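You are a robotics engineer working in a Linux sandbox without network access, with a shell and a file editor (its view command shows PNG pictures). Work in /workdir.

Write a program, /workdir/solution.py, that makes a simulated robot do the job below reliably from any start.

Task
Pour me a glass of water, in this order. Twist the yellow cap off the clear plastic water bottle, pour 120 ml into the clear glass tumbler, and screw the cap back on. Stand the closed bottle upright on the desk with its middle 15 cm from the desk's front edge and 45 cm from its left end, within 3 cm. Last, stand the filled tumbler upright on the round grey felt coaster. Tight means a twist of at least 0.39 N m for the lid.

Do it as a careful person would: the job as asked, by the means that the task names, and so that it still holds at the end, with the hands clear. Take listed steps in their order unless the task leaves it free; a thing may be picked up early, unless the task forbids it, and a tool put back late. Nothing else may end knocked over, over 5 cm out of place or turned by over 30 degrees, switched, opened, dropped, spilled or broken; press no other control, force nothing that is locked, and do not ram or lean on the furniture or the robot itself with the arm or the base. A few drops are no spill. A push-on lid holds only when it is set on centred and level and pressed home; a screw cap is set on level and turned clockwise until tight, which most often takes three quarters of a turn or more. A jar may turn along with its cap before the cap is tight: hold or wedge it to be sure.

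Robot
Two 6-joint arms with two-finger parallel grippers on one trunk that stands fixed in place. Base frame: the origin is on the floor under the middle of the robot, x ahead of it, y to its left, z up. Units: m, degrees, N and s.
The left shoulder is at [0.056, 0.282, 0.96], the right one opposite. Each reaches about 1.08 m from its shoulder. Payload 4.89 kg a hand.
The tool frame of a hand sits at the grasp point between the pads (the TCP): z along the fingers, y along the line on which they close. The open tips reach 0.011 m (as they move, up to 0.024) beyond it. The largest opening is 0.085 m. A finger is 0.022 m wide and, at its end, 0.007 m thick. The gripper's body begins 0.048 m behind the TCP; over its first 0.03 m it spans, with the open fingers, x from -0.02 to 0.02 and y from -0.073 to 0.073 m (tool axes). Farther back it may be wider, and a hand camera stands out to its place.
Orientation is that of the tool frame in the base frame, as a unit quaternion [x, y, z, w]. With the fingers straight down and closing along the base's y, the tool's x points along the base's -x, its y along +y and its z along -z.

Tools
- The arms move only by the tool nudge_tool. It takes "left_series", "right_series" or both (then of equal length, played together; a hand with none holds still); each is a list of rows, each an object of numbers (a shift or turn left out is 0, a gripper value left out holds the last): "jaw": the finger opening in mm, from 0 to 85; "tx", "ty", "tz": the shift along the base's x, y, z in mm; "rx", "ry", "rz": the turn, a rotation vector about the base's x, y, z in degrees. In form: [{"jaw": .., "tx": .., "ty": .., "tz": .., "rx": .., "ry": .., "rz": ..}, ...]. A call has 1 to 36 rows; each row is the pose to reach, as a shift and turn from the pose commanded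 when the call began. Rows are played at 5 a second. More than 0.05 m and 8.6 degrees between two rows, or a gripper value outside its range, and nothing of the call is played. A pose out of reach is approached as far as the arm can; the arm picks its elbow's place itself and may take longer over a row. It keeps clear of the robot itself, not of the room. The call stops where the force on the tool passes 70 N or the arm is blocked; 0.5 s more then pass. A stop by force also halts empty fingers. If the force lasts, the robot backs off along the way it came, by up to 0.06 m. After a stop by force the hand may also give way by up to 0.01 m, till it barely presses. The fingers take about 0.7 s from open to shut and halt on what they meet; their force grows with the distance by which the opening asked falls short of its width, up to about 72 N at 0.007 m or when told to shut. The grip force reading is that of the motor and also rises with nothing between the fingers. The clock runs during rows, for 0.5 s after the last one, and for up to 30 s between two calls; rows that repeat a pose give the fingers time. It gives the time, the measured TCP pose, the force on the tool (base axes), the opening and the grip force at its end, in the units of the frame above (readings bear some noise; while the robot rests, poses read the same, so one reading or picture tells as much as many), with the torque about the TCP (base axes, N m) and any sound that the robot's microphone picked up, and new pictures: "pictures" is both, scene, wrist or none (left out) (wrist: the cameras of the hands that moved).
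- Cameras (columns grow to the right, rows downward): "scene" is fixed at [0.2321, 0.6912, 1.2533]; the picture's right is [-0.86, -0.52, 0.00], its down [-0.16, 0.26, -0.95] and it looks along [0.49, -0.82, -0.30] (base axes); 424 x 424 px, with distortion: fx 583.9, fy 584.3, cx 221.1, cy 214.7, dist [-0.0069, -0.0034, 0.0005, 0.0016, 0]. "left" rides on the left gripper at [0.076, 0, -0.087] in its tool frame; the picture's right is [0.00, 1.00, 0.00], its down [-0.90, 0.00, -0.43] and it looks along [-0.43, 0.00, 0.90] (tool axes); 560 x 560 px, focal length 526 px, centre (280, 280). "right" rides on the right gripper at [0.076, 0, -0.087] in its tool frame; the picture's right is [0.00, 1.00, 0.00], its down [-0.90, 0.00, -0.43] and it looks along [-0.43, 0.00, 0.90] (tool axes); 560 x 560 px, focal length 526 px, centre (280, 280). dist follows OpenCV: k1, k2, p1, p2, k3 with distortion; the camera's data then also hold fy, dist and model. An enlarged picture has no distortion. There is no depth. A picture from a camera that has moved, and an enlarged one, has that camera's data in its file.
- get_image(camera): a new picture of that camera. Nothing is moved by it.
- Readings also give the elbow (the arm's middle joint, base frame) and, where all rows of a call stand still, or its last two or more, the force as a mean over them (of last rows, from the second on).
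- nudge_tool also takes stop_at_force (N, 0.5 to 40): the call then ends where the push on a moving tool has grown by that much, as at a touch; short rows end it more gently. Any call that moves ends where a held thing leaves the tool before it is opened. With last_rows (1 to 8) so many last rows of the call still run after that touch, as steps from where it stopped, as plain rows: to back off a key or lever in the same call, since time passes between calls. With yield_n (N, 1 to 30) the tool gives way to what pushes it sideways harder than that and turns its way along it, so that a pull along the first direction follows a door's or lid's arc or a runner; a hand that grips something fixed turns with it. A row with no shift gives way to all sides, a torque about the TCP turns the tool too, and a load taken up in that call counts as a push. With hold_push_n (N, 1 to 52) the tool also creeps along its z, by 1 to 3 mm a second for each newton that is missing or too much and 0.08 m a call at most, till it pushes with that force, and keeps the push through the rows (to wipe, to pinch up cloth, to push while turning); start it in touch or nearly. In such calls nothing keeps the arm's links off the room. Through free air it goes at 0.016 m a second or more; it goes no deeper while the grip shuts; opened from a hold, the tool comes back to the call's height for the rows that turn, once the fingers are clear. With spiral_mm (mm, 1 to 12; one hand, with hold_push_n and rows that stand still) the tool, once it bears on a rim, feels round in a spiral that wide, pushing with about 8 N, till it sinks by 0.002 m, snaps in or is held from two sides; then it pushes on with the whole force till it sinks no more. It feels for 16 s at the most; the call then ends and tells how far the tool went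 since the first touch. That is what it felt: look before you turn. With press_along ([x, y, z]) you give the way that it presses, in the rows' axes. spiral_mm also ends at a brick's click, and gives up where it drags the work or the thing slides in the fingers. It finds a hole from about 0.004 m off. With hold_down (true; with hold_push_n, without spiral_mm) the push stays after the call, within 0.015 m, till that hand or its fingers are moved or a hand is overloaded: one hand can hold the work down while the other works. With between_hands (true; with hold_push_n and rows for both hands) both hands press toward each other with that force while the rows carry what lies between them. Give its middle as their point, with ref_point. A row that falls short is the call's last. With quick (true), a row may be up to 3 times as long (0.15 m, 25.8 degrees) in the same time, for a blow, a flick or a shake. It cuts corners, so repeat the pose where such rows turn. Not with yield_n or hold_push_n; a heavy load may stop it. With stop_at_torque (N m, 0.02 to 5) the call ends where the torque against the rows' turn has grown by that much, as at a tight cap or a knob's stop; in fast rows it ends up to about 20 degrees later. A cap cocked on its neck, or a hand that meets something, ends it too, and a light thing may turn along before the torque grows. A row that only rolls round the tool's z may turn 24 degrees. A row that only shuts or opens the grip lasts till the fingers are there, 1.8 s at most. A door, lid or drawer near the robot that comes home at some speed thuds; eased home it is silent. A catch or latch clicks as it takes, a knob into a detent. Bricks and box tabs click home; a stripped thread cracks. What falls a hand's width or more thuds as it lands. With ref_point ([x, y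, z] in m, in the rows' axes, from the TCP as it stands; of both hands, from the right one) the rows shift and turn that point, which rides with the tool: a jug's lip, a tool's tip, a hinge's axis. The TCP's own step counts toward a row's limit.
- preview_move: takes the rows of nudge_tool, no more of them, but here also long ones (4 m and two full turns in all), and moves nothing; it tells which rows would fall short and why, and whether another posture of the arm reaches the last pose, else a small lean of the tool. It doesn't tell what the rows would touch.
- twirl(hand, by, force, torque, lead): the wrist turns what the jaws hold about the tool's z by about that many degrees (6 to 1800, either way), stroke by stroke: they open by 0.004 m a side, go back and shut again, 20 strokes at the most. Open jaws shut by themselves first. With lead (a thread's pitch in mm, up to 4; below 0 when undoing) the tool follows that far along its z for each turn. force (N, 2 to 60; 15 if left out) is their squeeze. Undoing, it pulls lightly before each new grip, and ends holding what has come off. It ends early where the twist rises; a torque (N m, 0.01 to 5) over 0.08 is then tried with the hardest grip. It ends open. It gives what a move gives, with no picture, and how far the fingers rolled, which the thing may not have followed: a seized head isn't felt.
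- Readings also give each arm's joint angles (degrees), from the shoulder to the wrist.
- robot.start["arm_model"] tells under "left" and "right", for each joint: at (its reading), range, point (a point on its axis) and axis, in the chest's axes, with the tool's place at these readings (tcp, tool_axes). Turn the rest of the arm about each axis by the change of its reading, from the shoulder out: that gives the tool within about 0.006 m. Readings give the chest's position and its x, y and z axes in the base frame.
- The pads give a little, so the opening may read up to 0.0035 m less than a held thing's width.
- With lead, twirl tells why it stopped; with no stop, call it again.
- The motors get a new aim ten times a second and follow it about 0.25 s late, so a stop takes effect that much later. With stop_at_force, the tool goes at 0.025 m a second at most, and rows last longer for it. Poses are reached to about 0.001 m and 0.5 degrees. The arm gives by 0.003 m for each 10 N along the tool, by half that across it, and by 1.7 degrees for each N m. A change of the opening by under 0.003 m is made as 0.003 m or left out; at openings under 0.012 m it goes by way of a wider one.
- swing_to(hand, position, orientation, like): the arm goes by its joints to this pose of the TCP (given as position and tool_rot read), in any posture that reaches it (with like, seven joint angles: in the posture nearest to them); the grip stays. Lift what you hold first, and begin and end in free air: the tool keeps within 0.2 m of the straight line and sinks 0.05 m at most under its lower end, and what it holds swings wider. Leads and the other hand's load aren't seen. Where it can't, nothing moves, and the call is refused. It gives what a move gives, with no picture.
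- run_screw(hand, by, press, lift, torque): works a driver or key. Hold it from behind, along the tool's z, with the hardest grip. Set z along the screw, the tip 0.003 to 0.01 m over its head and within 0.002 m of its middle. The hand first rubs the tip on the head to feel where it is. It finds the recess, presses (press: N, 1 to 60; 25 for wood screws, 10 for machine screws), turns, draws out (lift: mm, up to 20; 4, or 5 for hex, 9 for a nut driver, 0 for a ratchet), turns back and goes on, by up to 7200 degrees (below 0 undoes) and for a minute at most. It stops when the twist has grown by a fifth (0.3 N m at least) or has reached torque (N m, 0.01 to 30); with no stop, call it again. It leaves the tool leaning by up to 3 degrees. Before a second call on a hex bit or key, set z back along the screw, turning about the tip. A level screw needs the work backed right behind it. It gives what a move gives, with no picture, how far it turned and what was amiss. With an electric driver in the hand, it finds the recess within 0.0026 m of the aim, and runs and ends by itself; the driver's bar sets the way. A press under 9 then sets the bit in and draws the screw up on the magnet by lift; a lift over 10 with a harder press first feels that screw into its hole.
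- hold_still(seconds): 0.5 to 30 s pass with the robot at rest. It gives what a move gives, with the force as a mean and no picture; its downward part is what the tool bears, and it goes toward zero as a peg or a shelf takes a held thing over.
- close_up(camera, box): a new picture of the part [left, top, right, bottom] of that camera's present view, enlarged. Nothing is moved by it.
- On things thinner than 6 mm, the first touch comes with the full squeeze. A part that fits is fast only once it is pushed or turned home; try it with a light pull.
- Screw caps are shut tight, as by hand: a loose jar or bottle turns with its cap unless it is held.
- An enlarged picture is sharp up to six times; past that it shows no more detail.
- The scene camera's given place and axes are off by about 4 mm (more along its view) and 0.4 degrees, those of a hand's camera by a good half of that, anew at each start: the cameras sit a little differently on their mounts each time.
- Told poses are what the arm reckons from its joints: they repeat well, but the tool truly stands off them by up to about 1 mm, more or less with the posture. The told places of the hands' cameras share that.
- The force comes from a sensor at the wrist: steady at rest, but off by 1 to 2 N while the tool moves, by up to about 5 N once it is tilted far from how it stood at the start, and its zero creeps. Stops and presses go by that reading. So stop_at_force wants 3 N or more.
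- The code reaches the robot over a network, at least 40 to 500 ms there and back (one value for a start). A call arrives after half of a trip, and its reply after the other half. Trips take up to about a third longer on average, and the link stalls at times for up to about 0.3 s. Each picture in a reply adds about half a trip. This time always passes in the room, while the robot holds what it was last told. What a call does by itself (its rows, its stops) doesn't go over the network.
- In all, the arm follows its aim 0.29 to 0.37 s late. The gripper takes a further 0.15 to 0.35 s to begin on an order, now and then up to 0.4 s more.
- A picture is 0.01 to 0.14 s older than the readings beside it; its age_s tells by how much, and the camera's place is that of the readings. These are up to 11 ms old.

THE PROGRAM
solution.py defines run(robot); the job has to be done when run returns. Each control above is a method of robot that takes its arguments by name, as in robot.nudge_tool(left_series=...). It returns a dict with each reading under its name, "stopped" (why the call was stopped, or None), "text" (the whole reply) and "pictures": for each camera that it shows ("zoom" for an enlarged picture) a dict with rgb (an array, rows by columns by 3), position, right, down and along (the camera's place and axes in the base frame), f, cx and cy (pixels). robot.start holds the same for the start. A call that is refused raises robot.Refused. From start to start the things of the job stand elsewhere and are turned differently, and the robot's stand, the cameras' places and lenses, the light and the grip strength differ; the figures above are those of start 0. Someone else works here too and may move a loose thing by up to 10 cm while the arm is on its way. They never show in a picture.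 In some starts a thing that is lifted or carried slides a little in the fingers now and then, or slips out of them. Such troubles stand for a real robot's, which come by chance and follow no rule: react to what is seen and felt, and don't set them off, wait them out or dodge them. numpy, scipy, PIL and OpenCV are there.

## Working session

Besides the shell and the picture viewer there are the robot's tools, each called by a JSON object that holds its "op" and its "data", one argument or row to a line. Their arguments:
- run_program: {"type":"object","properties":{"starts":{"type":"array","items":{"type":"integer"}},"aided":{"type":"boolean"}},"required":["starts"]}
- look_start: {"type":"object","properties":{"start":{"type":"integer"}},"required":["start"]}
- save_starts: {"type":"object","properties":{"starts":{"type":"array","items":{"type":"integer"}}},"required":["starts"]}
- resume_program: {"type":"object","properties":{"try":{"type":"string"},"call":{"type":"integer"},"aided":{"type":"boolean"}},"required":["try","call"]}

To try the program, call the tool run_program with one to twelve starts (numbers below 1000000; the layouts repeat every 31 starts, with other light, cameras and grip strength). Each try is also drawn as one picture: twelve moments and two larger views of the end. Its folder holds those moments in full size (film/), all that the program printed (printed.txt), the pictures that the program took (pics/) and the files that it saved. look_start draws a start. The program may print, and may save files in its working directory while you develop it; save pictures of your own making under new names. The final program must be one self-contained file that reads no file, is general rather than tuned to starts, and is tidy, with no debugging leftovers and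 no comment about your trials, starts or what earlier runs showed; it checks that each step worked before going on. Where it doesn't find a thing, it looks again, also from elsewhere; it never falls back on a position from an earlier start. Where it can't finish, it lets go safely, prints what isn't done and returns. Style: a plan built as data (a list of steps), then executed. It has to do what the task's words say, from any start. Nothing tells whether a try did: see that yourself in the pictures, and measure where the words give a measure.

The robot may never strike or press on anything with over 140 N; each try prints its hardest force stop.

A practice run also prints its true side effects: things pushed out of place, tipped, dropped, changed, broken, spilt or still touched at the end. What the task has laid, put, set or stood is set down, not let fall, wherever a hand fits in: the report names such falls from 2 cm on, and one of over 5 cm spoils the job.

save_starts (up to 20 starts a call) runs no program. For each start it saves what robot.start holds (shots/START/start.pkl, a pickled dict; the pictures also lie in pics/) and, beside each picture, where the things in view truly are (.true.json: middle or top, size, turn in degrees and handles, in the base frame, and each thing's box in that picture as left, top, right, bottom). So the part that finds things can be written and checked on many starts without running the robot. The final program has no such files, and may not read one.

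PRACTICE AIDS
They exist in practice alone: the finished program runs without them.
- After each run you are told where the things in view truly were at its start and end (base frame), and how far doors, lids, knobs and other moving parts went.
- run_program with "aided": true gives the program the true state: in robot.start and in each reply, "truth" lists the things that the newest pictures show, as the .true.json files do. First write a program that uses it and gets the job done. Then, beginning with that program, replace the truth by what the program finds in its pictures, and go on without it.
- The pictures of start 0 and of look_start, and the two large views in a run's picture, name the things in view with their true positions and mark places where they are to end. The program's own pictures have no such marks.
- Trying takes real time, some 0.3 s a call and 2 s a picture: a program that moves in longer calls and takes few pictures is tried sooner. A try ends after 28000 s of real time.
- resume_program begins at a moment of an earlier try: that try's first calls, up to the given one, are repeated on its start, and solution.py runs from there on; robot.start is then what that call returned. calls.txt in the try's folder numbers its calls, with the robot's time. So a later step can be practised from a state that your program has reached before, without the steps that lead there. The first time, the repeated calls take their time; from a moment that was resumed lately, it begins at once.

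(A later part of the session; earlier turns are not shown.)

```bash
cd /workdir; ls; ls src dev runs; cat src/a_head.py; cat src/b_vision.py
```

```text
dev
pics
runs
shots
solution.py
src
start0
dev:
e1.py
e2.py
e3.py
e4.py
e5.py
e6.py
kin.py
lib.py
mont.py
t1.py
t2.py
t3.py
t4.py
t5.py
t6.py
tv.py
vis.py

runs:
003_start18
004_start0
005_start0
006_start0
007_start1
007_start12
007_start13
007_start14
007_start15
007_start17
007_start2
007_start24
007_start30
007_start4
007_start7
007_start9
008_start0
008_start14
008_start15
008_start9
009_start0

src:
a_head.py
b_vision.py
"""Pour a glass of water with two arms.

The left hand holds the bottle from the side. The right hand turns the cap, watches the
water level with its camera and carries the tumbler. Lengths are in metres, angles in
degrees and volumes in millilitres.
"""
from functools import lru_cache

import cv2
import numpy as np
from scipy.optimize import least_squares
from scipy.spatial.transform import Rotation

# What is asked for.
POUR_ML = 120.0
FROM_FRONT, FROM_LEFT = 0.15, 0.45
TIGHT_NM = 0.39

# The things; heights count from each thing's foot.
DESK_Z = 0.75
CLEAR_DEPTH = 0.27
COASTER_R, COASTER_H = 0.048, 0.005
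GLASS_H, GLASS_FLOOR, GLASS_RIM_H = 0.092, 0.0103, 0.0907
GLASS_FOOT_R, GLASS_TOP_R, GLASS_RIM_R, GLASS_FLOOR_R = 0.0346, 0.0396, 0.0384, 0.0328
GLASS_FLARE = 0.055
BOTTLE_R, BOTTLE_H, LIP_R = 0.032, 0.213, 0.012
BOTTLE_PROFILE = ((0.0, 0.138, 0.188, BOTTLE_H), (BOTTLE_R, BOTTLE_R, 0.013, 0.013))
CAP_R, CAP_LOW, CAP_TOP = 0.0157, 0.2033, 0.2163
RING_LOW, RING_TOP = 0.1970, 0.2015

# The hands.
HANDS = ("left", "right")
OPEN = 85.0
CAMERA_AT = np.array([0.0757, 0.0, -0.0873])
CAMERA_AXES = np.array([[0.0, 1.0, 0.0], [-0.9028, 0.0, -0.43], [-0.43, 0.0, 0.9028]]).T
UP = np.array([0.0, 0.0, 1.0])


class Failed(Exception):
    """A step could not be done."""


# ---------------------------------------------------------------- geometry

def turn(vector):
    return Rotation.from_rotvec(vector, degrees=True).as_matrix()


def turn_between(a, b):
    return Rotation.from_matrix(b @ a.T).as_rotvec(degrees=True)


def facing(heading, pitch, roll=0.0):
    """Tool axes with the fingers toward heading, dipped by pitch; at roll 0 the camera is on top."""
    level = np.array([[0.0, 0.0, 1.0], [0.0, -1.0, 0.0], [1.0, 0.0, 0.0]])
    return turn([0, 0, heading]) @ turn([0, pitch, 0]) @ level @ turn([0, 0, roll])


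def downward(yaw=0.0):
    return facing(yaw, 90.0, 180.0)


def toward(heading):
    return np.array([np.cos(np.radians(heading)), np.sin(np.radians(heading)), 0.0])


def bearing(vector):
    return float(np.degrees(np.arctan2(vector[1], vector[0])))


def at(place, height=0.0):
    """The point at this height over the desk."""
    return np.array([place[0], place[1], DESK_Z + height])


def apart(a, b):
    return float(np.hypot(a[0] - b[0], a[1] - b[1]))


def circle(count, first=0.0, last=360.0):
    """Unit points of a level arc, and their tangents."""
    a = np.radians(first + (last - first) * (np.arange(count) + 0.5) / count)
    return np.c_[np.cos(a), np.sin(a), 0 * a], np.c_[-np.sin(a), np.cos(a), 0 * a]


def grid(*axes):
    return np.stack(np.meshgrid(*axes, indexing="ij"), -1).reshape(-1, len(axes))


def around(reach, step):
    return step * np.arange(-round(reach / step), round(reach / step) + 1)


# ---------------------------------------------------------------- seeing

class View:
    """A picture with its camera."""

    def __init__(self, rgb, position, axes, f, centre):
        self.rgb, self.position, self.axes, self.f = rgb, position, axes, f
        self.centre = np.array(centre, float)
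        self.grey = rgb.astype(np.float32).mean(2)
        self.fields = {}

    @classmethod
    def of(cls, picture, shift):
        """The view of a hand's picture; shift corrects the camera's place, in tool axes."""
        axes = np.column_stack([picture[name] for name in ("right", "down", "along")])
        position = picture["position"] + axes @ CAMERA_AXES.T @ shift
        return cls(picture["rgb"], position, axes, picture["f"], (picture["cx"], picture["cy"]))

    def in_tool(self, shift):
        """The same picture, seen in the frame of the tool that carries the camera."""
        return View(self.rgb, CAMERA_AT + shift, CAMERA_AXES, self.f, self.centre)

    def project(self, points):
        local = (points - self.position) @ self.axes
        return self.centre + self.f * local[..., :2] / np.maximum(local[..., 2:], 1e-3)

    def ray(self, pixel):
        return self.axes @ np.r_[(np.asarray(pixel) - self.centre) / self.f, 1.0]

    def read(self, image, pixels, outside=0.0):
        flat = pixels.reshape(-1, pixels.shape[-2], 2).astype(np.float32) - 0.5
        parts = [cv2.remap(image, flat[i:i + 30000], None, cv2.INTER_LINEAR, borderValue=(outside,) * 3)
                 for i in range(0, len(flat), 30000)]
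        return np.concatenate(parts).reshape(pixels.shape[:-1] + image.shape[2:])

    def brightness(self, blur=1.0):
        return np.log(cv2.GaussianBlur(self.grey, (0, 0), blur) + 15.0)

    def edge_field(self, spread, floor):
        """The doubled-angle direction of the gradient, faded where it is no more than grain."""
        if (spread, floor) not in self.fields:
            image = self.brightness()
            gx, gy = cv2.Sobel(image, cv2.CV_32F, 1, 0), cv2.Sobel(image, cv2.CV_32F, 0, 1)
            power = gx * gx + gy * gy
            power += floor ** 2 * np.median(power) + 1e-9
            field = np.dstack([(gx * gx - gy * gy) / power, 2 * gx * gy / power])
            self.fields[spread, floor] = cv2.GaussianBlur(field, (0, 0), spread)
        return self.fields[spread, floor]

    def edge_match(self, points, tangents, spread, floor=2.5):
        """How well the picture's edges run along the given curve points, from -1 to 1."""
        pixels = self.project(points)
        t = self.project(points + 1e-3 * tangents) - pixels
        tx, ty = t[..., 0], t[..., 1]
        field = self.read(self.edge_field(spread, floor), pixels)
        return -(field[..., 0] * (tx * tx - ty * ty) + field[..., 1] * 2 * tx * ty) / (tx * tx + ty * ty + 1e-12)


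def camera_shift(views):
    """How far a hand's camera sits off its told place, from the side faces of the open fingers."""
    along, across = np.linspace(-0.018, 0.008, 20), np.linspace(0.0452, 0.0497, 10)
    inner = np.array([[0.011, side * 0.0447, z] for side in (1, -1) for z in along])
    outer = np.array([[0.011, side * 0.0502, z] for side in (1, -1) for z in along])
    tip = np.array([[0.011, side * y, 0.0100] for side in (1, -1) for y in across])
    points = np.vstack([inner, outer, tip])
    tangents = np.array([UP] * 80 + [[0.0, 1.0, 0.0]] * 20)
    outward = np.sign(inner * [0, 1, 0]) * 0.0006
    views = [view.in_tool(np.zeros(3)) for view in views]
    best = np.zeros(3)
    for reach, step, spread in ((0.007, 0.0007, 1.4), (0.001, 0.0002, 0.7)):
        shifts = best + grid(*[around(reach, step)] * 3)[:, None]
        score = 0.0
        for view in views:
            image = view.brightness()
            rise = (view.read(image, view.project(inner + outward - shifts))
                    - view.read(image, view.project(inner - outward - shifts)))
            score += view.edge_match(points - shifts, tangents, spread, 8.0).mean(1) + 0.4 * np.tanh(rise / 0.3).mean(1)
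        best = shifts[score.argmax(), 0]
    return best


def desk_line(views, starts, way, span):
    """Distances from the start points, along way, at which the dark desk top ends."""
    steps = np.arange(0.0, span, 0.002)
    points = starts[:, None] + steps[:, None] * way
    found = np.full(len(starts), np.nan)
    for view in views:
        values = view.read(view.brightness(1.5), view.project(points), np.nan)
        for i, row in enumerate(values):
            seen = np.flatnonzero(np.isfinite(row))
            if len(seen) < 40:
                continue
            row = row[seen]
            total = np.r_[0.0, np.cumsum(row)]
            k = np.arange(10, len(row) - 10)
            rise = (total[k + 10] - 2 * total[k] + total[k - 10]) / 10
            beyond = (total[-1] - total[k]) / (len(row) - k) - total[k] / k
            best = np.argmax(np.minimum(rise, beyond))
            if min(rise[best], beyond[best]) > 0.25:
                found[i] = steps[seen[k[best]]]
    return found


def agreed(values, least):
    """The value on which at least so many of the measures agree, or None."""
    values = values[np.isfinite(values)]
    if len(values) < least:
        return None
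    near = np.abs(values[:, None] - values) < 0.006
    best = near[near.sum(1).argmax()]
    return float(np.median(values[best])) if best.sum() >= least else None


def find_desk(views):
    """The x of the desk's front edge and the y of its left end, or None."""
    ys = np.arange(-0.5, 0.5, 0.01)
    back = agreed(desk_line(views, np.c_[0 * ys + 0.9, ys, 0 * ys + DESK_Z], np.array([-1.0, 0, 0]), 0.45), 25)
    if back is None:
        return None
    front = 0.9 - back
    xs = front + np.arange(0.03, 0.22, 0.005)
    side = agreed(desk_line(views, np.c_[xs, 0 * xs + 0.25, 0 * xs + DESK_Z], np.array([0, 1.0, 0]), 0.5), 12)
    return None if side is None else (front, 0.25 + side)


def best_place(score, area, steps):
    """Coarse-to-fine search for the place (x, y) with the highest score(places, step)."""
    places = grid(np.arange(area[0], area[1], steps[0]), np.arange(area[2], area[3], steps[0]))
    for step, finer in zip(steps, steps[1:] + (None,)):
        values = np.concatenate([score(places[i:i + 4000], step) for i in range(0, len(places), 4000)])
        best = places[values.argmax()]
        if finer:
            places = best + grid(around(1.5 * step, finer), around(1.5 * step, finer))
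    return best, float(values.max())


def find_coaster(views, area):
    """The middle of a light disc of the coaster's size on the dark desk, or None."""
    rim = circle(36)[0]
    images = [view.brightness(1.5) for view in views]

    def score(places, step):
        middles = np.c_[places, np.full(len(places), DESK_Z + COASTER_H)][:, None]
        gap = 0.002 + step / 2
        values = []
        for view, image in zip(views, images):
            inside, outside = (view.read(image, view.project(middles + r * rim), np.nan)
                               for r in (COASTER_R - gap, COASTER_R + gap))
            values.append(np.nan_to_num(np.tanh((inside - outside) / 0.7)).mean(1))
        return np.max(values, 0) + 0.1 * np.mean(values, 0)

    place, value = best_place(score, area, (0.006, 0.002, 0.001))
    return place if value > 0.45 else None


def glass_match(view, feet, spread):
    """How well the outline of a tumbler standing at each of these foot points fits the picture."""
    ring, along = circle(48)
    way = (view.position - feet) * [1, 1, 0]
    distance = np.linalg.norm(way, axis=1, keepdims=True)
    way = way / distance
    across = np.cross(UP, way)
    feet = feet[:, None]
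    rim = view.edge_match(feet + GLASS_RIM_H * UP + GLASS_RIM_R * ring, along, spread).mean(1)
    floor = view.edge_match(feet + GLASS_FLOOR * UP + GLASS_FLOOR_R * ring[::2], along[::2], spread).mean(1)
    c, s = circle(12, -70, 70)[0][:, :2].T[..., None]
    foot = view.edge_match(feet + GLASS_FOOT_R * (c * way[:, None] + s * across[:, None]),
                           c * across[:, None] - s * way[:, None], spread).mean(1)
    heights = np.linspace(0.008, 0.084, 12)[:, None]
    lean = np.minimum((GLASS_FOOT_R + GLASS_FLARE * (view.position[2] - DESK_Z)) / distance, 1.0)
    sides = 0.0
    for side in (1, -1):
        out = (lean * way + side * np.sqrt(1 - lean ** 2) * across)[:, None]
        line = feet + (GLASS_FOOT_R - 0.0003 + GLASS_FLARE * heights) * out + heights * UP
        sides += view.edge_match(line, UP + GLASS_FLARE * out, spread).mean(1) / 2
    return 0.45 * rim + 0.15 * floor + 0.1 * foot + 0.3 * sides


def find_glass(views, area, lift=0.0):
    """The place of the tumbler and how well it fits."""
    def score(places, step):
        feet = np.c_[places, np.full(len(places), DESK_Z + lift)]
        values = []
        for view in views:
            pixels = step * view.f / np.linalg.norm(at(places.mean(0)) - view.position)
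            values.append(glass_match(view, feet, max(0.8, round(0.8 * pixels) / 2)))
        return np.max(values, 0) + 0.5 * np.mean(values, 0)

    place, value = best_place(score, area, (0.004, 0.0015, 0.0005))
    return place, value / 1.5


def yellow_patches(view):
    """The outlines (pixels) of the saturated yellow patches, largest first."""
    r, g, b = cv2.split(cv2.GaussianBlur(view.rgb.astype(np.float32), (0, 0), 0.8))
    yellow = np.minimum(r, 1.15 * g) - b
    mask = (yellow > 0.42 * (r + 12)) & (g > 0.55 * r) & (g < 1.12 * r) & (yellow > 22)
    count, labels, stats, _ = cv2.connectedComponentsWithStats(
        cv2.morphologyEx(mask.astype(np.uint8), cv2.MORPH_CLOSE, np.ones((7, 7), np.uint8)))
    patches = []
    for k in sorted(range(1, count), key=lambda k: -stats[k, 4])[:8]:
        if stats[k, 4] > 60:
            own = (labels == k) & mask
            near = cv2.dilate(own.astype(np.uint8), np.ones((3, 3), np.uint8)) > 0
            strong = near & (yellow > 0.45 * cv2.dilate(yellow, np.ones((7, 7), np.uint8)))
            rows, columns = np.nonzero(strong if strong.any() else own)
            patches.append(cv2.convexHull(np.c_[columns, rows].astype(np.float32))[:, 0] + 0.5)
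    return patches


def fit_outline(view, outline, shape, start, weights, sides=(0.0, 360.0)):
    """Fit the convex outline of shape(parameters) to a patch; weights tie them to their start.

    Gives the parameters and the remaining misfit in metres."""
    ways = circle(32, *sides)[0][:, :2]
    extent = (outline @ ways.T).max(0) + 0.3

    def misfit(p):
        return (view.project(shape(p)) @ ways.T).max(0) - extent

    fit = least_squares(lambda p: np.r_[misfit(p), weights * (p - start)], start,
                        loss="soft_l1", x_scale=0.001, max_nfev=40).x
    scale = np.linalg.norm(shape(fit).mean(0) - view.position) / view.f
    return fit, float(np.abs(misfit(fit)).mean() * scale)


def band(low, top, rounded=0.0):
    """Points on the edges of an upright band as wide as the cap."""
    ring = circle(48)[0]
    return np.vstack([CAP_R * ring + low * UP, CAP_R * ring + (top - rounded) * UP,
                      (CAP_R - 0.3 * rounded) * ring + (top - 0.3 * rounded) * UP, (CAP_R - rounded) * ring + top * UP])


def find_band(view, points, area, lift=0.0, sides=(0.0, 360.0)):
    """The foot point (x, y, z) under the yellow patch that has the shape of these points, or None."""
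    found = []
    middle = points.mean(0)
    for outline in yellow_patches(view):
        low, high = outline.min(0), outline.max(0)
        if low.min() < 2 or high.max() > len(view.rgb) - 2:
            continue
        ray = view.ray((low + high) / 2)
        start = view.position + ray * 2 * CAP_R * view.f / max(high[0] - low[0], 1.0) - middle
        if abs(start[2] - DESK_Z - lift) > 0.08:
            continue
        start[2] = DESK_Z + lift
        foot, misfit = fit_outline(view, outline, lambda p: points + p, start, np.array([0, 0, 3000.0]), sides)
        inside = area[0] < foot[0] < area[1] and area[2] < foot[1] < area[3]
        if inside and misfit < 0.0011 and abs(foot[2] - DESK_Z - lift) < 0.008:
            found.append((misfit, foot))
    return min(found, key=lambda item: item[0])[1] if found else None


def find_bottle(views, area):
    """The place of the closed bottle from its cap and ring, or None."""
    feet = [find_band(view, band(RING_LOW, CAP_TOP, 0.0025), area) for view in views]
    feet = [foot[:2] for foot in feet if foot is not None]
    return np.median(feet, 0) if feet else None
```

```bash
cd /workdir; cat dev/lib.py; cat dev/tv.py; cat dev/t6.py; cat dev/e6.py; cat dev/mont.py; nproc; free -g
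```

```text
import numpy as np, cv2, pickle
from scipy.spatial.transform import Rotation as Rot
np.set_printoptions(precision=4,suppress=True,linewidth=200)
def rotv(v): return Rot.from_rotvec(np.radians(v)).as_matrix()
def tool(heading, pitch, roll=0.0):
    R0=np.array([[0,0,1.],[0,-1,0],[1,0,0]])
    return rotv([0,0,heading])@rotv([0,pitch,0])@R0@rotv([0,0,roll])
DOWN=np.diag([-1,1,-1.])
class Arm:
    def __init__(s,m,chest=(0,0,0.96)):
        idx=[0,1,3,4,5,6]
        s.at=np.array(m['at'])[idx]; s.ax=np.array(m['axis'])[idx]; s.ax/=np.linalg.norm(s.ax,axis=1)[:,None]
        s.pt=np.array(m['point'])[idx]+chest; s.rng=np.array(m['range'])[idx]
        s.tcp=np.array(m['tcp'])+chest; s.R=Rot.from_matrix(np.array(m['tool_axes']).T).as_matrix()
    def fk(s,q):
        R=np.eye(3); t=np.zeros(3); P=[];A=[]
        for i in range(6):
            P.append(R@s.pt[i]+t); A.append(R@s.ax[i])
            Ri=rotv(s.ax[i]*(q[i]-s.at[i])); t=t+R@(s.pt[i]-Ri@s.pt[i]); R=R@Ri
        return R@s.tcp+t,R@s.R,np.array(P),np.array(A)
    def ik(s,p,R,q0,it=80):
        q=np.array(q0,float)
        for _ in range(it):
            p1,R1,P,A=s.fk(q)
            e=np.r_[p-p1,0.3*Rot.from_matrix(R@R1.T).as_rotvec()]
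            if np.linalg.norm(e)<1e-4: return q
            J=np.r_[np.cross(A,p1-P).T,0.3*A.T]
            d=np.degrees(J.T@np.linalg.solve(J@J.T+1e-4*np.eye(6),e))
            q=q+d*min(1,20/np.abs(d).max())
            q=np.clip(q,s.rng[:,0],s.rng[:,1])
        return None
class Bot:
    def __init__(s,robot):
        s.r=robot; s.last=dict(robot.start)
    def got(s,r,tag=''):
        s.last.update(r)
        if r.get('stopped'): print('  STOP',tag,r['stopped'])
        return r
    def pose(s,h): return np.array(s.last[h+'_position']),Rot.from_quat(s.last[h+'_tool_rot']).as_matrix()
    def show(s,h,tag=''):
        l=s.last; print(f"{tag} t={l['time']} p={l[h+'_position']} q={l[h+'_tool_rot']} F={l[h+'_contact_force']} M={l[h+'_moment']} w={l[h+'_width']} g={l[h+'_gripper_force']} j={l[h+'_joint angles']}")
    def move(s,h,p=None,R=None,jaw=None,step=0.03,dang=6,ref=None,**kw):
        p0,R0=s.pose(h)
        p=p0 if p is None else np.array(p,float); R=R0 if R is None else R
        rv=Rot.from_matrix(R@R0.T).as_rotvec(degrees=True); d=p-p0
        n=max(1,int(np.ceil(max(np.linalg.norm(d)/step,np.linalg.norm(rv)/dang))))
        if n>36:
            s.move(h,p0+d/2,rotv(rv/2)@R0,jaw,step,dang,**{k:v for k,v in kw.items() if k!='pictures'}); return s.move(h,p,R,jaw,step,dang,**kw)
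        rows=[]
        for i in range(1,n+1):
            row=dict(zip(('tx','ty','tz','rx','ry','rz'),map(float,np.r_[d*1000,rv]*i/n)))
            if jaw is not None: row['jaw']=jaw
            rows.append(row)
        return s.got(s.r.nudge_tool(**{h+'_series':rows},**kw),'move')
    def jaw(s,h,w,**kw): return s.got(s.r.nudge_tool(**{h+'_series':[{'jaw':w},{'jaw':w}]},**kw),'jaw')
    def swing(s,h,p,R,like=None):
        kw={}
        if like is not None: kw['like']=[float(x) for x in (like[0],like[1],0,*like[2:])]
        return s.got(s.r.swing_to(hand=h,position=[float(x) for x in p],orientation=[float(x) for x in Rot.from_matrix(R).as_quat()],**kw),'swing')
    def still(s,t): return s.got(s.r.hold_still(seconds=t))
def truth(r):
    return r.get('truth')
def tr(b,names=('water bottle','lid','tumbler')):
    for t in b.last.get('truth',[]):
        if t['name'] in names: print('    T',{k:v for k,v in t.items() if k not in('size',)})
def extra(r): 
    print('    X',[l for l in r['text'].split('\n') if not l.startswith(('left_','right_','chest','time'))], 'mean',r.get('left_mean force'),r.get('right_mean force'))
def both(b,pl,pr,Rl=DOWN,Rr=DOWN,**kw):
    S={}
    for h,p,R in (('left',pl,Rl),('right',pr,Rr)):
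        p0,R0=b.pose(h); S[h]=np.r_[(np.array(p)-p0)*1000,Rot.from_matrix(R@R0.T).as_rotvec(degrees=True)]
    n=int(np.ceil(max(max(np.linalg.norm(d[:3])/40,np.linalg.norm(d[3:])/7) for d in S.values())))
    return b.got(b.r.nudge_tool(**{h+'_series':[dict(zip(('tx','ty','tz','rx','ry','rz'),map(float,d*i/n))) for i in range(1,n+1)] for h,d in S.items()},**kw))
def under(heading,pitch): return tool(heading,pitch,180)
def where(r,name):
    for t in r['truth']:
        if t['name']==name: return np.array(t['centre'])
import sys,json,time,glob
exec(open('/workdir/src/a_head.py').read()+open('/workdir/src/b_vision.py').read())
np.set_printoptions(precision=1,suppress=True,linewidth=200)
def load(f,shift=np.zeros(3)):
    d=json.load(open(f.replace('.png','.json'))); d={k:(np.array(v) if isinstance(v,list) else v) for k,v in d.items()}
    d['rgb']=cv2.imread(f)[:,:,::-1].copy(); return View.of(d,shift)
def truth(i):
    T={}
    for c in ['scene','left','right']:
        for t in json.load(open(f'/workdir/shots/{i%31}/pics/000_{c}.true.json'))['things']: T.setdefault(t['name'],np.array(t.get('centre',t.get('top')))[:2])
    return T
from tv import *
for s in [1, 2, 4, 7, 9, 12, 13, 14, 15, 17, 24, 30]:
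    t0=time.time(); V=[]; T=truth(s); sh={}
    for h in HANDS:
        fs=[f'../runs/007_start{s}/pics/00{k}_{h}.png' for k in range(3)]
        sh[h]=camera_shift([load(f) for f in fs]); V+=[load(f,sh[h]) for f in fs[1:]]
    t1=time.time(); d=find_desk(V); area=(d[0]+0.02,d[0]+0.46,-0.62,0.62)
    c=find_coaster(V,area); b=find_bottle(V,area); t2=time.time(); g,v=find_glass(V,area); t3=time.time()
    e=lambda a,n: None if a is None else (a-T[n])*1000
    print(s,sh['left']*1000,sh['right']*1000,np.array(d)*1000,'C',e(c,'grey felt coaster'),'B',e(b,'water bottle'),'G',e(g,'tumbler'),round(v,2),np.diff([t0,t1,t2,t3]))
def sh(b,tag):
    l=b.last; print(tag,'t',l['time'],l['right_position'],'F',l['right_contact_force'],'M',l['right_moment'],'w',l['right_width'],l['right_gripper_force'],'j6',l['right_joint angles'][-1],'LF',l['left_contact_force'],'LM',l['left_moment'][2])
def run(robot):
    b=Bot(robot)
    p,R=b.pose('right'); R=rotv([0,0,180])@DOWN
    c=np.array([0.7411,0.0503,0])
    b.move('right',c+[0.01,0,1.04],R,pictures='wrist')
    for off in (0,2,4):
        b.move('right',c+[off/1000,0,0.993],R); sh(b,'above')
        b.move('right',c+[off/1000,0,0.974],R,stop_at_force=5,step=0.002); sh(b,f'off{off}')
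        if off==4:
            r=b.got(robot.nudge_tool(right_series=[{}]*5,hold_push_n=8,spiral_mm=5,pictures='wrist')); sh(b,'spiral'); extra(r); tr(b,('lid',))
        b.move('right',b.pose('right')[0]+[0,0,0.012],R)
    b.move('right',c+[0,0,0.993],R)
    b.move('right',c+[0,0,0.974],R,stop_at_force=5,step=0.002); sh(b,'set')
    r=b.got(robot.twirl(hand='right',by=720,lead=2.7,force=30,torque=0.55)); sh(b,'twirl'); extra(r)
    b.got(robot.get_image(camera='right')); tr(b,('lid','water bottle'))
    r=b.jaw('right',20); sh(b,'grip')
    for k in range(4):
        r=b.got(robot.nudge_tool(right_series=[{'rz':-1},{'rz':-2}])); sh(b,'more'); extra(r)
        if abs(r['right_moment'][2])>0.65: break
    b.got(robot.get_image(camera='right')); tr(b,('lid','water bottle'))
    for k in range(8):
        r=b.got(robot.nudge_tool(right_series=[{'rz':2},{'rz':4}])); sh(b,'back')
import sys
from PIL import Image, ImageDraw
out=sys.argv[1]; cols=int(sys.argv[2]); sz=int(sys.argv[3]); fs=sys.argv[4:]
W=Image.new('RGB',(cols*sz,((len(fs)+cols-1)//cols)*sz))
for i,f in enumerate(fs):
    im=Image.open(f).convert('RGB'); k=sz/max(im.size); im=im.resize((int(im.size[0]*k),int(im.size[1]*k)),Image.LANCZOS)
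    ImageDraw.Draw(im).text((3,3),'/'.join(f.split('/')[-3:]).replace('pics/',''),fill=(0,255,255))
    W.paste(im,((i%cols)*sz,(i//cols)*sz))
W.save(out)
2
               total        used        free      shared  buff/cache   available
Mem:               3           0           3           0           0           3
Swap:              0           0           0
```

```bash
cd /workdir; cat dev/e3.py; echo ------; cat dev/e4.py; echo -----; cat dev/e2.py; echo ----; cat dev/e1.py; echo; cat dev/e5.py; cat dev/kin.py
```

```text
def run(robot):
    b=Bot(robot)
    p,R=b.pose('right')
    T=np.array([0.838,-0.045,0.842])
    b.move('right',[0.70,-0.15,1.05],rotv([0,0,90])@DOWN)
    # look from the right side
    Rr=rotv([0,0,90])@rotv([0,-35,0])@DOWN
    cam=np.array([0.76,-0.33,0.97]); 
    Rr=rotv([0,0,75])@rotv([0,-45,0])@DOWN
    b.move('right',cam-Rr@np.array([0.076,0,-0.087]),Rr,pictures='wrist'); b.show('right')
    p0,R0=b.pose('left')
    R0=tool(-20,0)
    lip_t=np.array([0.963-0.84,0.0115,0])
    def W(t=4):
        r=b.still(t); return np.array(r['left_mean force'])
    b.move('left',p0+[0,0,0.02],R0)
    ser=[W(0.5) for _ in range(30)]; print('0.5s',np.array(ser)[:,2],np.std(ser,axis=0))
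    ser=[W(3) for _ in range(10)]; print('3s',np.array(ser)[:,2],np.std(ser,axis=0))
    ser=[W(10) for _ in range(6)]; print('10s',np.array(ser)[:,2],np.std(ser,axis=0))
    side=R0[:,1]
    def pose(th):
        R=tool(-20,0,th)
        h=np.interp(th,[0,30,55,70,90],[0.15,0.11,0.06,0.03,0.015])
        back=np.interp(th,[0,30,55,70,90],[0.08,0.05,0.015,0.012,0.012])
        return T+[0,0,h]-side*back-R@lip_t,R
    cur=[0]
    def go(th,rate=3,**kw):
        pa,Ra=b.pose('left'); n=max(1,int(np.ceil(abs(th-cur[0])/rate))); rows=[]
        for t in np.linspace(cur[0],th,n+1)[1:]:
            p,R=pose(t); rows.append(dict(zip(('tx','ty','tz','rx','ry','rz'),map(float,np.r_[(p-pa)*1000,Rot.from_matrix(R@Ra.T).as_rotvec(degrees=True)]))))
        cur[0]=th
        return b.got(robot.nudge_tool(left_series=rows,**kw))
    b.move('left',*pose(0))
    print('w0',W(5))
    go(50); print('w50',W(5)); b.got(robot.get_image(camera='right')); tr(b)
    for th in (60,64,68,71,74,77,80,83):
        r=go(th,1.5); extra(r)
        b.got(robot.get_image(camera='right'))
        print(th,W(1),W(1),W(2),W(4)); extra(b.last); tr(b)
        go(50); print('  w50',W(5))
    go(0); print('w0',W(5))
    b.got(robot.get_image(camera='right')); b.got(robot.get_image(camera='left')); tr(b)
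------
def run(robot):
    b=Bot(robot)
    both(b,[0.68,0.38,1.2],[0.68,-0.10,1.2],pictures='wrist')
    both(b,[0.68,0.12,1.2],[0.68,-0.36,1.2],pictures='wrist')
    b.show('left'); b.show('right')
-----
def run(robot):
    b=Bot(robot)
    print(robot.start.keys())
    b.move('right',[0.7405,0.0503,0.9775],DOWN,jaw=50,pictures='wrist'); b.show('right','down')
    r=b.jaw('right',26,pictures='wrist'); b.show('right','grip'); b.show('left'); tr(b); extra(r)
    # manual turn, small steps
    for k in range(10):
        rows=[{'rz':5*(i+1),'tz':5*(i+1)/360*3} for i in range(4)]
        r=b.got(robot.nudge_tool(right_series=rows,pictures='wrist' if k%3==2 else 'none')); b.show('right','turn%d'%k); extra(r)
        if k%3==2: tr(b,('lid','water bottle'))
    r=b.got(robot.twirl(hand='right',by=-720,lead=-3,force=30)); b.show('right','twirl'); extra(r)
    r=b.got(robot.get_image(camera='right')); tr(b)
    r=b.got(robot.get_image(camera='scene')); tr(b)
    p,R=b.pose('right')
    r=b.move('right',p+[0,0,0.03],stop_at_force=5,pictures='both'); b.show('right','up'); extra(r); tr(b)
----
def run(robot):
    b=Bot(robot)
    print(robot.start['truth'])
    for t in (0.5,0.5,0.5,2,2,5,5,10):
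        r=b.still(t); b.show('left','still'); b.show('right','   ')
    print(r['text'])
    r=b.swing('left',(0.55,0.25,1.15),tool(-10,20),[0,0,110,20,-70,0]); b.show('left','swing'); print(r['text'])
    robot.get_image(camera='scene')
    robot.get_image(camera='left')
    B=np.array([0.716,0.21,0.84])
    R=tool(-20,0)
    b.move('left',B-0.2*R[:,2]+[0,0,0.15],R)
    r=b.move('left',B-0.2*R[:,2]+[0,0,0.04],R,pictures='wrist'); b.show('left','pre')
    r=robot.close_up(camera='left',box=[140,0,420,280]); print(r['text']); print({k:v for k,v in r['pictures']['zoom'].items() if k!='rgb'},r['pictures']['zoom']['rgb'].shape)
    r=robot.close_up(camera='left',box=[140,200,420,480])
    r=b.move('left',B-0.1*R[:,2],R,pictures='wrist')
    r=b.move('left',B,R,pictures='wrist'); b.show('left','at')
    for t in (1,1,1): b.still(t); b.show('left','still')
    r=b.jaw('left',58,pictures='both'); b.show('left','grip'); print(r['text'])
    r=b.move('left',B+[0,0,0.03],R,pictures='wrist'); b.show('left','lift')
    for t in (0.5,0.5,1,1,2,2,5,5,10,10,30): b.still(t); b.show('left','still')
    S=np.array([0.74,0.05,0.84])
    b.move('left',S+[0,0,0.02],R); b.show('left')
    b.move('left',S+[0,0,-0.01],R,stop_at_force=4); b.show('left','down')
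    b.move('right',[0.70,-0.05,1.1],DOWN)
    b.move('right',[0.74,0.05,1.03],DOWN,pictures='both'); b.show('right')
    print(b.last['truth'])

def run(robot):
    b=Bot(robot)
    T=where(robot.start,'tumbler'); C=where(robot.start,'grey felt coaster')
    base=np.array([0.06,-0.42]); d=T[:2]-base; h=np.degrees(np.arctan2(d[1],d[0]))-5
    u=np.array([np.cos(np.radians(h)),np.sin(np.radians(h)),0])
    G=np.r_[T[:2],0.816]
    def zoom(P,half):
        c=b.last['pictures']['right']; d=P-c['position']; z=d@c['along']; x=c['cx']+c['f']*(d@c['right'])/z; y=c['cy']+c['f']*(d@c['down'])/z; s=half*c['f']/z
        s=min(s,279); x=np.clip(x,s,560-s); y=np.clip(y,s,560-s)
        robot.close_up(camera='right',box=[int(x-s),int(y-s),int(x+s),int(y+s)])
    b.move('left',[0.5,0.35,1.2])
    b.move('right',G-0.16*u+[0,0,0.2],under(h,75),pictures='wrist'); zoom(T,0.07)
    R=under(h,42)
    b.move('right',G-0.12*u+[0,0,0.09],R,pictures='wrist'); zoom(T,0.07)
    b.move('right',G-0.075*u,R,pictures='wrist'); zoom(T,0.07); b.show('right')
    T2=where(b.last,'tumbler'); print('moved',T2-T)
    if np.linalg.norm(T2-T)>0.003: return
    b.move('right',G,R,stop_at_force=5,pictures='wrist'); b.show('right'); tr(b,('tumbler',))
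    b.jaw('right',72,pictures='wrist'); b.show('right'); tr(b,('tumbler',))
    b.move('right',G+[0,0,0.04],R,pictures='wrist'); b.show('right'); tr(b,('tumbler',))
    d=C[:2]-base; h=np.degrees(np.arctan2(d[1],d[0]))-5; R=under(h,42);u=np.array([np.cos(np.radians(h)),np.sin(np.radians(h)),0])
    G=np.r_[C[:2],0.821]
    b.move('right',G-0.07*u+[0,0,0.045],R,pictures='wrist'); tr(b,('tumbler','grey felt coaster'))
    b.move('right',G+[0,0,0.012],R,pictures='wrist')
    b.move('right',G+[0,0,-0.006],R,stop_at_force=3,step=0.002); b.show('right')
    b.jaw('right',85); b.move('right',G-0.08*u,R,pictures='both'); tr(b,('tumbler','grey felt coaster'))
import numpy as np
from scipy.spatial.transform import Rotation as Rot
def rotv(v): return Rot.from_rotvec(np.radians(v)).as_matrix()
def tool(heading, pitch, roll=0.0):
    """camera-up frame: z at heading (deg, from +x to +y), pitched down by pitch"""
    R0=np.array([[0,0,1.],[0,-1,0],[1,0,0]])
    return rotv([0,0,heading])@rotv([0,pitch,0])@R0@rotv([0,0,roll])
class Arm:
    def __init__(s,m,chest=(0,0,0.96)):
        idx=[0,1,3,4,5,6]
        s.at=np.array(m['at'])[idx]; s.ax=np.array(m['axis'])[idx]; s.ax/=np.linalg.norm(s.ax,axis=1)[:,None]
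        s.pt=np.array(m['point'])[idx]+chest; s.rng=np.array(m['range'])[idx]
        s.tcp=np.array(m['tcp'])+chest; s.R=Rot.from_matrix(np.array(m['tool_axes']).T).as_matrix()
    def fk(s,q):
        R=np.eye(3); t=np.zeros(3); P=[];A=[]
        for i in range(6):
            P.append(R@s.pt[i]+t); A.append(R@s.ax[i])
            Ri=rotv(s.ax[i]*(q[i]-s.at[i])); t=t+R@(s.pt[i]-Ri@s.pt[i]); R=R@Ri
        return R@s.tcp+t,R@s.R,np.array(P),np.array(A)
    def ik(s,p,R,q0,it=80):
        q=np.array(q0,float)
        for _ in range(it):
            p1,R1,P,A=s.fk(q)
            e=np.r_[p-p1,0.3*Rot.from_matrix(R@R1.T).as_rotvec()]
            if np.linalg.norm(e)<1e-4: return q
            J=np.r_[np.cross(A,p1-P).T,0.3*A.T]
            d=np.degrees(J.T@np.linalg.solve(J@J.T+1e-4*np.eye(6),e))
            q=q+d*min(1,20/np.abs(d).max())
            q=np.clip(q,s.rng[:,0],s.rng[:,1])
        return None
```

```bash
cd /workdir; python3 dev/mont.py /tmp/m.png 3 520 start0/pics/000_scene.png runs/006_start0/pics/168_right.png runs/006_start0/pics/177_right.png runs/006_start0/pics/195_right.png runs/006_start0/pics/203_right.png runs/006_start0/pics/214_right.png; cat runs/006_start0/printed.txt | head -120
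```

```text
 t=177.2 p=[0.7899, -0.2191, 0.963] q=[-0.563, 0.732, 0.232, 0.307] F=[-0.1, 1.2, -0.1] M=[-0.14, -0.09, -0.11] w=0.0312 g=71.8 j=[-8.3, 33.1, 0.0, 86.6, 126.8, 45.3, -80.5]
0.5s [-9.78 -9.77 -9.78 -9.82 -9.79 -9.8  -9.81 -9.81 -9.78 -9.81 -9.8  -9.83 -9.79 -9.8  -9.81 -9.81 -9.79 -9.8  -9.83 -9.83 -9.83 -9.81 -9.86 -9.83 -9.83 -9.85 -9.81 -9.87 -9.84 -9.86] [0.0311 0.0384 0.0251]
3s [-9.82 -9.8  -9.8  -9.78 -9.76 -9.76 -9.76 -9.74 -9.76 -9.76] [0.0192 0.0291 0.0237]
10s [-9.79 -9.82 -9.82 -9.83 -9.88 -9.83] [0.0419 0.0129 0.0267]
w0 [ 1.92 -3.   -9.72]
w50 [ 2.56 -2.85 -9.16]
    T {'name': 'water bottle', 'centre': [0.877, 0.059, 0.852], 'yaw': -100.0, 'tilt': 50, 'foot_top_z': [0.757, 0.948]}
    T {'name': 'tumbler', 'centre': [0.838, -0.045, 0.796], 'yaw': 95.0, 'tilt': 0, 'foot_top_z': [0.75, 0.842]}
    T {'name': 'lid', 'centre': [0.793, -0.207, 0.95], 'yaw': 155.0, 'tilt': 45, 'foot_top_z': [0.932, 0.968]}
    X ["left joints allow a turn about the tool's z of: [110.0, -230.0]"] mean None None
60 [ 2.35 -3.03 -9.73] [ 2.37 -3.05 -9.75] [ 2.42 -3.07 -9.73] [ 2.41 -3.11 -9.74]
    X [] mean [2.41, -3.11, -9.74] [0.25, 1.1, 0.05]
    T {'name': 'water bottle', 'centre': [0.877, 0.059, 0.85], 'yaw': -98.0, 'tilt': 60, 'foot_top_z': [0.766, 0.933]}
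    T {'name': 'tumbler', 'centre': [0.838, -0.045, 0.796], 'yaw': 95.0, 'tilt': 0, 'foot_top_z': [0.75, 0.842]}
    T {'name': 'lid', 'centre': [0.793, -0.207, 0.95], 'yaw': 155.0, 'tilt': 45, 'foot_top_z': [0.932, 0.968]}
  w50 [  2.39  -2.66 -10.  ]
    X ["left joints allow a turn about the tool's z of: [110.0, -230.0]"] mean None None
64 [ 1.97 -2.91 -9.43] [ 1.93 -2.9  -9.42] [ 1.93 -2.9  -9.43] [ 1.89 -2.9  -9.4 ]
    X [] mean [1.89, -2.9, -9.4] [0.3, 1.13, 0.07]
    T {'name': 'water bottle', 'centre': [0.877, 0.062, 0.848], 'yaw': -97.0, 'tilt': 64, 'foot_top_z': [0.77, 0.927]}
    T {'name': 'tumbler', 'centre': [0.838, -0.045, 0.796], 'yaw': 95.0, 'tilt': 0, 'foot_top_z': [0.75, 0.842]}
    T {'name': 'lid', 'centre': [0.793, -0.207, 0.95], 'yaw': 155.0, 'tilt': 45, 'foot_top_z': [0.932, 0.968]}
  w50 [ 2.14 -2.66 -9.66]
    X ["left joints allow a turn about the tool's z of: [100.0, -240.0]"] mean None None
68 [ 2.09 -2.75 -9.54] [ 2.11 -2.77 -9.54] [ 2.1  -2.74 -9.55] [ 2.13 -2.75 -9.58]
    X [] mean [2.13, -2.75, -9.58] [0.36, 1.21, 0.08]
    T {'name': 'water bottle', 'centre': [0.878, 0.064, 0.848], 'yaw': -95.0, 'tilt': 67, 'foot_top_z': [0.775, 0.921]}
    T {'name': 'tumbler', 'centre': [0.838, -0.045, 0.796], 'yaw': 95.0, 'tilt': 0, 'foot_top_z': [0.75, 0.842]}
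    T {'name': 'lid', 'centre': [0.793, -0.207, 0.95], 'yaw': 155.0, 'tilt': 45, 'foot_top_z': [0.932, 0.968]}
  w50 [ 2.62 -2.54 -9.43]
    X ["left joints allow a turn about the tool's z of: [100.0, -240.0]"] mean None None
71 [ 1.77 -3.28 -9.52] [ 1.79 -3.29 -9.53] [ 1.77 -3.28 -9.54] [ 1.72 -3.28 -9.55]
    X [] mean [1.72, -3.28, -9.55] [0.36, 1.19, 0.1]
    T {'name': 'water bottle', 'centre': [0.879, 0.065, 0.847], 'yaw': -93.0, 'tilt': 71, 'foot_top_z': [0.779, 0.916]}
    T {'name': 'tumbler', 'centre': [0.838, -0.045, 0.796], 'yaw': 95.0, 'tilt': 0, 'foot_top_z': [0.75, 0.842]}
    T {'name': 'lid', 'centre': [0.793, -0.207, 0.95], 'yaw': 155.0, 'tilt': 45, 'foot_top_z': [0.932, 0.968]}
  w50 [ 2.53 -2.48 -9.47]
    X ["left joints allow a turn about the tool's z of: [100.0, -240.0]"] mean None None
74 [ 2.   -2.8  -9.38] [ 1.98 -2.78 -9.38] [ 1.98 -2.82 -9.35] [ 1.98 -2.79 -9.32]
    X [] mean [1.98, -2.79, -9.32] [0.23, 1.26, 0.16]
    T {'name': 'water bottle', 'centre': [0.879, 0.065, 0.851], 'yaw': -89.0, 'tilt': 74, 'foot_top_z': [0.788, 0.915]}
    T {'name': 'tumbler', 'centre': [0.838, -0.045, 0.796], 'yaw': 95.0, 'tilt': 0, 'foot_top_z': [0.75, 0.842]}
    T {'name': 'lid', 'centre': [0.793, -0.207, 0.95], 'yaw': 155.0, 'tilt': 45, 'foot_top_z': [0.932, 0.968]}
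  w50 [ 2.45 -2.58 -9.52]
    X ["left joints allow a turn about the tool's z of: [90.0, -250.0]"] mean None None
77 [ 2.03 -3.07 -9.5 ] [ 2.02 -3.09 -9.41] [ 2.02 -3.08 -9.34] [ 2.   -3.04 -9.31]
    X [] mean [2.0, -3.04, -9.31] [0.08, 1.23, 0.17]
    T {'name': 'water bottle', 'centre': [0.879, 0.066, 0.854], 'yaw': -84.0, 'tilt': 77, 'foot_top_z': [0.796, 0.913]}
    T {'name': 'tumbler', 'centre': [0.838, -0.045, 0.796], 'yaw': 95.0, 'tilt': 0, 'foot_top_z': [0.75, 0.842]}
    T {'name': 'lid', 'centre': [0.793, -0.207, 0.95], 'yaw': 155.0, 'tilt': 45, 'foot_top_z': [0.932, 0.968]}
  w50 [ 2.34 -2.93 -9.09]
    X ["left joints allow a turn about the tool's z of: [90.0, -250.0]"] mean None None
80 [ 2.31 -2.71 -9.1 ] [ 2.31 -2.72 -9.03] [ 2.28 -2.73 -8.98] [ 2.25 -2.74 -8.92]
    X [] mean [2.25, -2.74, -8.92] [0.06, 1.26, 0.17]
    T {'name': 'water bottle', 'centre': [0.879, 0.067, 0.858], 'yaw': -79.0, 'tilt': 80, 'foot_top_z': [0.804, 0.912]}
    T {'name': 'tumbler', 'centre': [0.838, -0.045, 0.796], 'yaw': 95.0, 'tilt': 0, 'foot_top_z': [0.75, 0.842]}
    T {'name': 'lid', 'centre': [0.793, -0.207, 0.95], 'yaw': 155.0, 'tilt': 45, 'foot_top_z': [0.932, 0.968]}
  w50 [ 2.09 -2.65 -8.95]
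    X ["left joints allow a turn about the tool's z of: [90.0, -250.0]"] mean None None
83 [ 2.14 -3.06 -8.71] [ 2.16 -3.05 -8.62] [ 2.19 -3.06 -8.5 ] [ 2.18 -3.05 -8.41]
    X [] mean [2.18, -3.05, -8.41] [0.09, 1.27, 0.27]
    T {'name': 'water bottle', 'centre': [0.88, 0.066, 0.861], 'yaw': -70.0, 'tilt': 82, 'foot_top_z': [0.812, 0.91]}
    T {'name': 'tumbler', 'centre': [0.838, -0.045, 0.796], 'yaw': 95.0, 'tilt': 0, 'foot_top_z': [0.75, 0.842]}
    T {'name': 'lid', 'centre': [0.793, -0.207, 0.95], 'yaw': 155.0, 'tilt': 45, 'foot_top_z': [0.932, 0.968]}
  w50 [ 1.89 -2.7  -8.42]
w0 [ 2.13 -2.72 -8.33]
    T {'name': 'water bottle', 'centre': [0.87, 0.041, 0.885], 'yaw': -104.0, 'tilt': 0, 'foot_top_z': [0.779, 0.992]}
    T {'name': 'tumbler', 'centre': [0.838, -0.045, 0.796], 'yaw': 95.0, 'tilt': 0, 'foot_top_z': [0.75, 0.842]}
    T {'name': 'lid', 'centre': [0.793, -0.207, 0.95], 'yaw': 155.0, 'tilt': 45, 'foot_top_z': [0.932, 0.968]}
```

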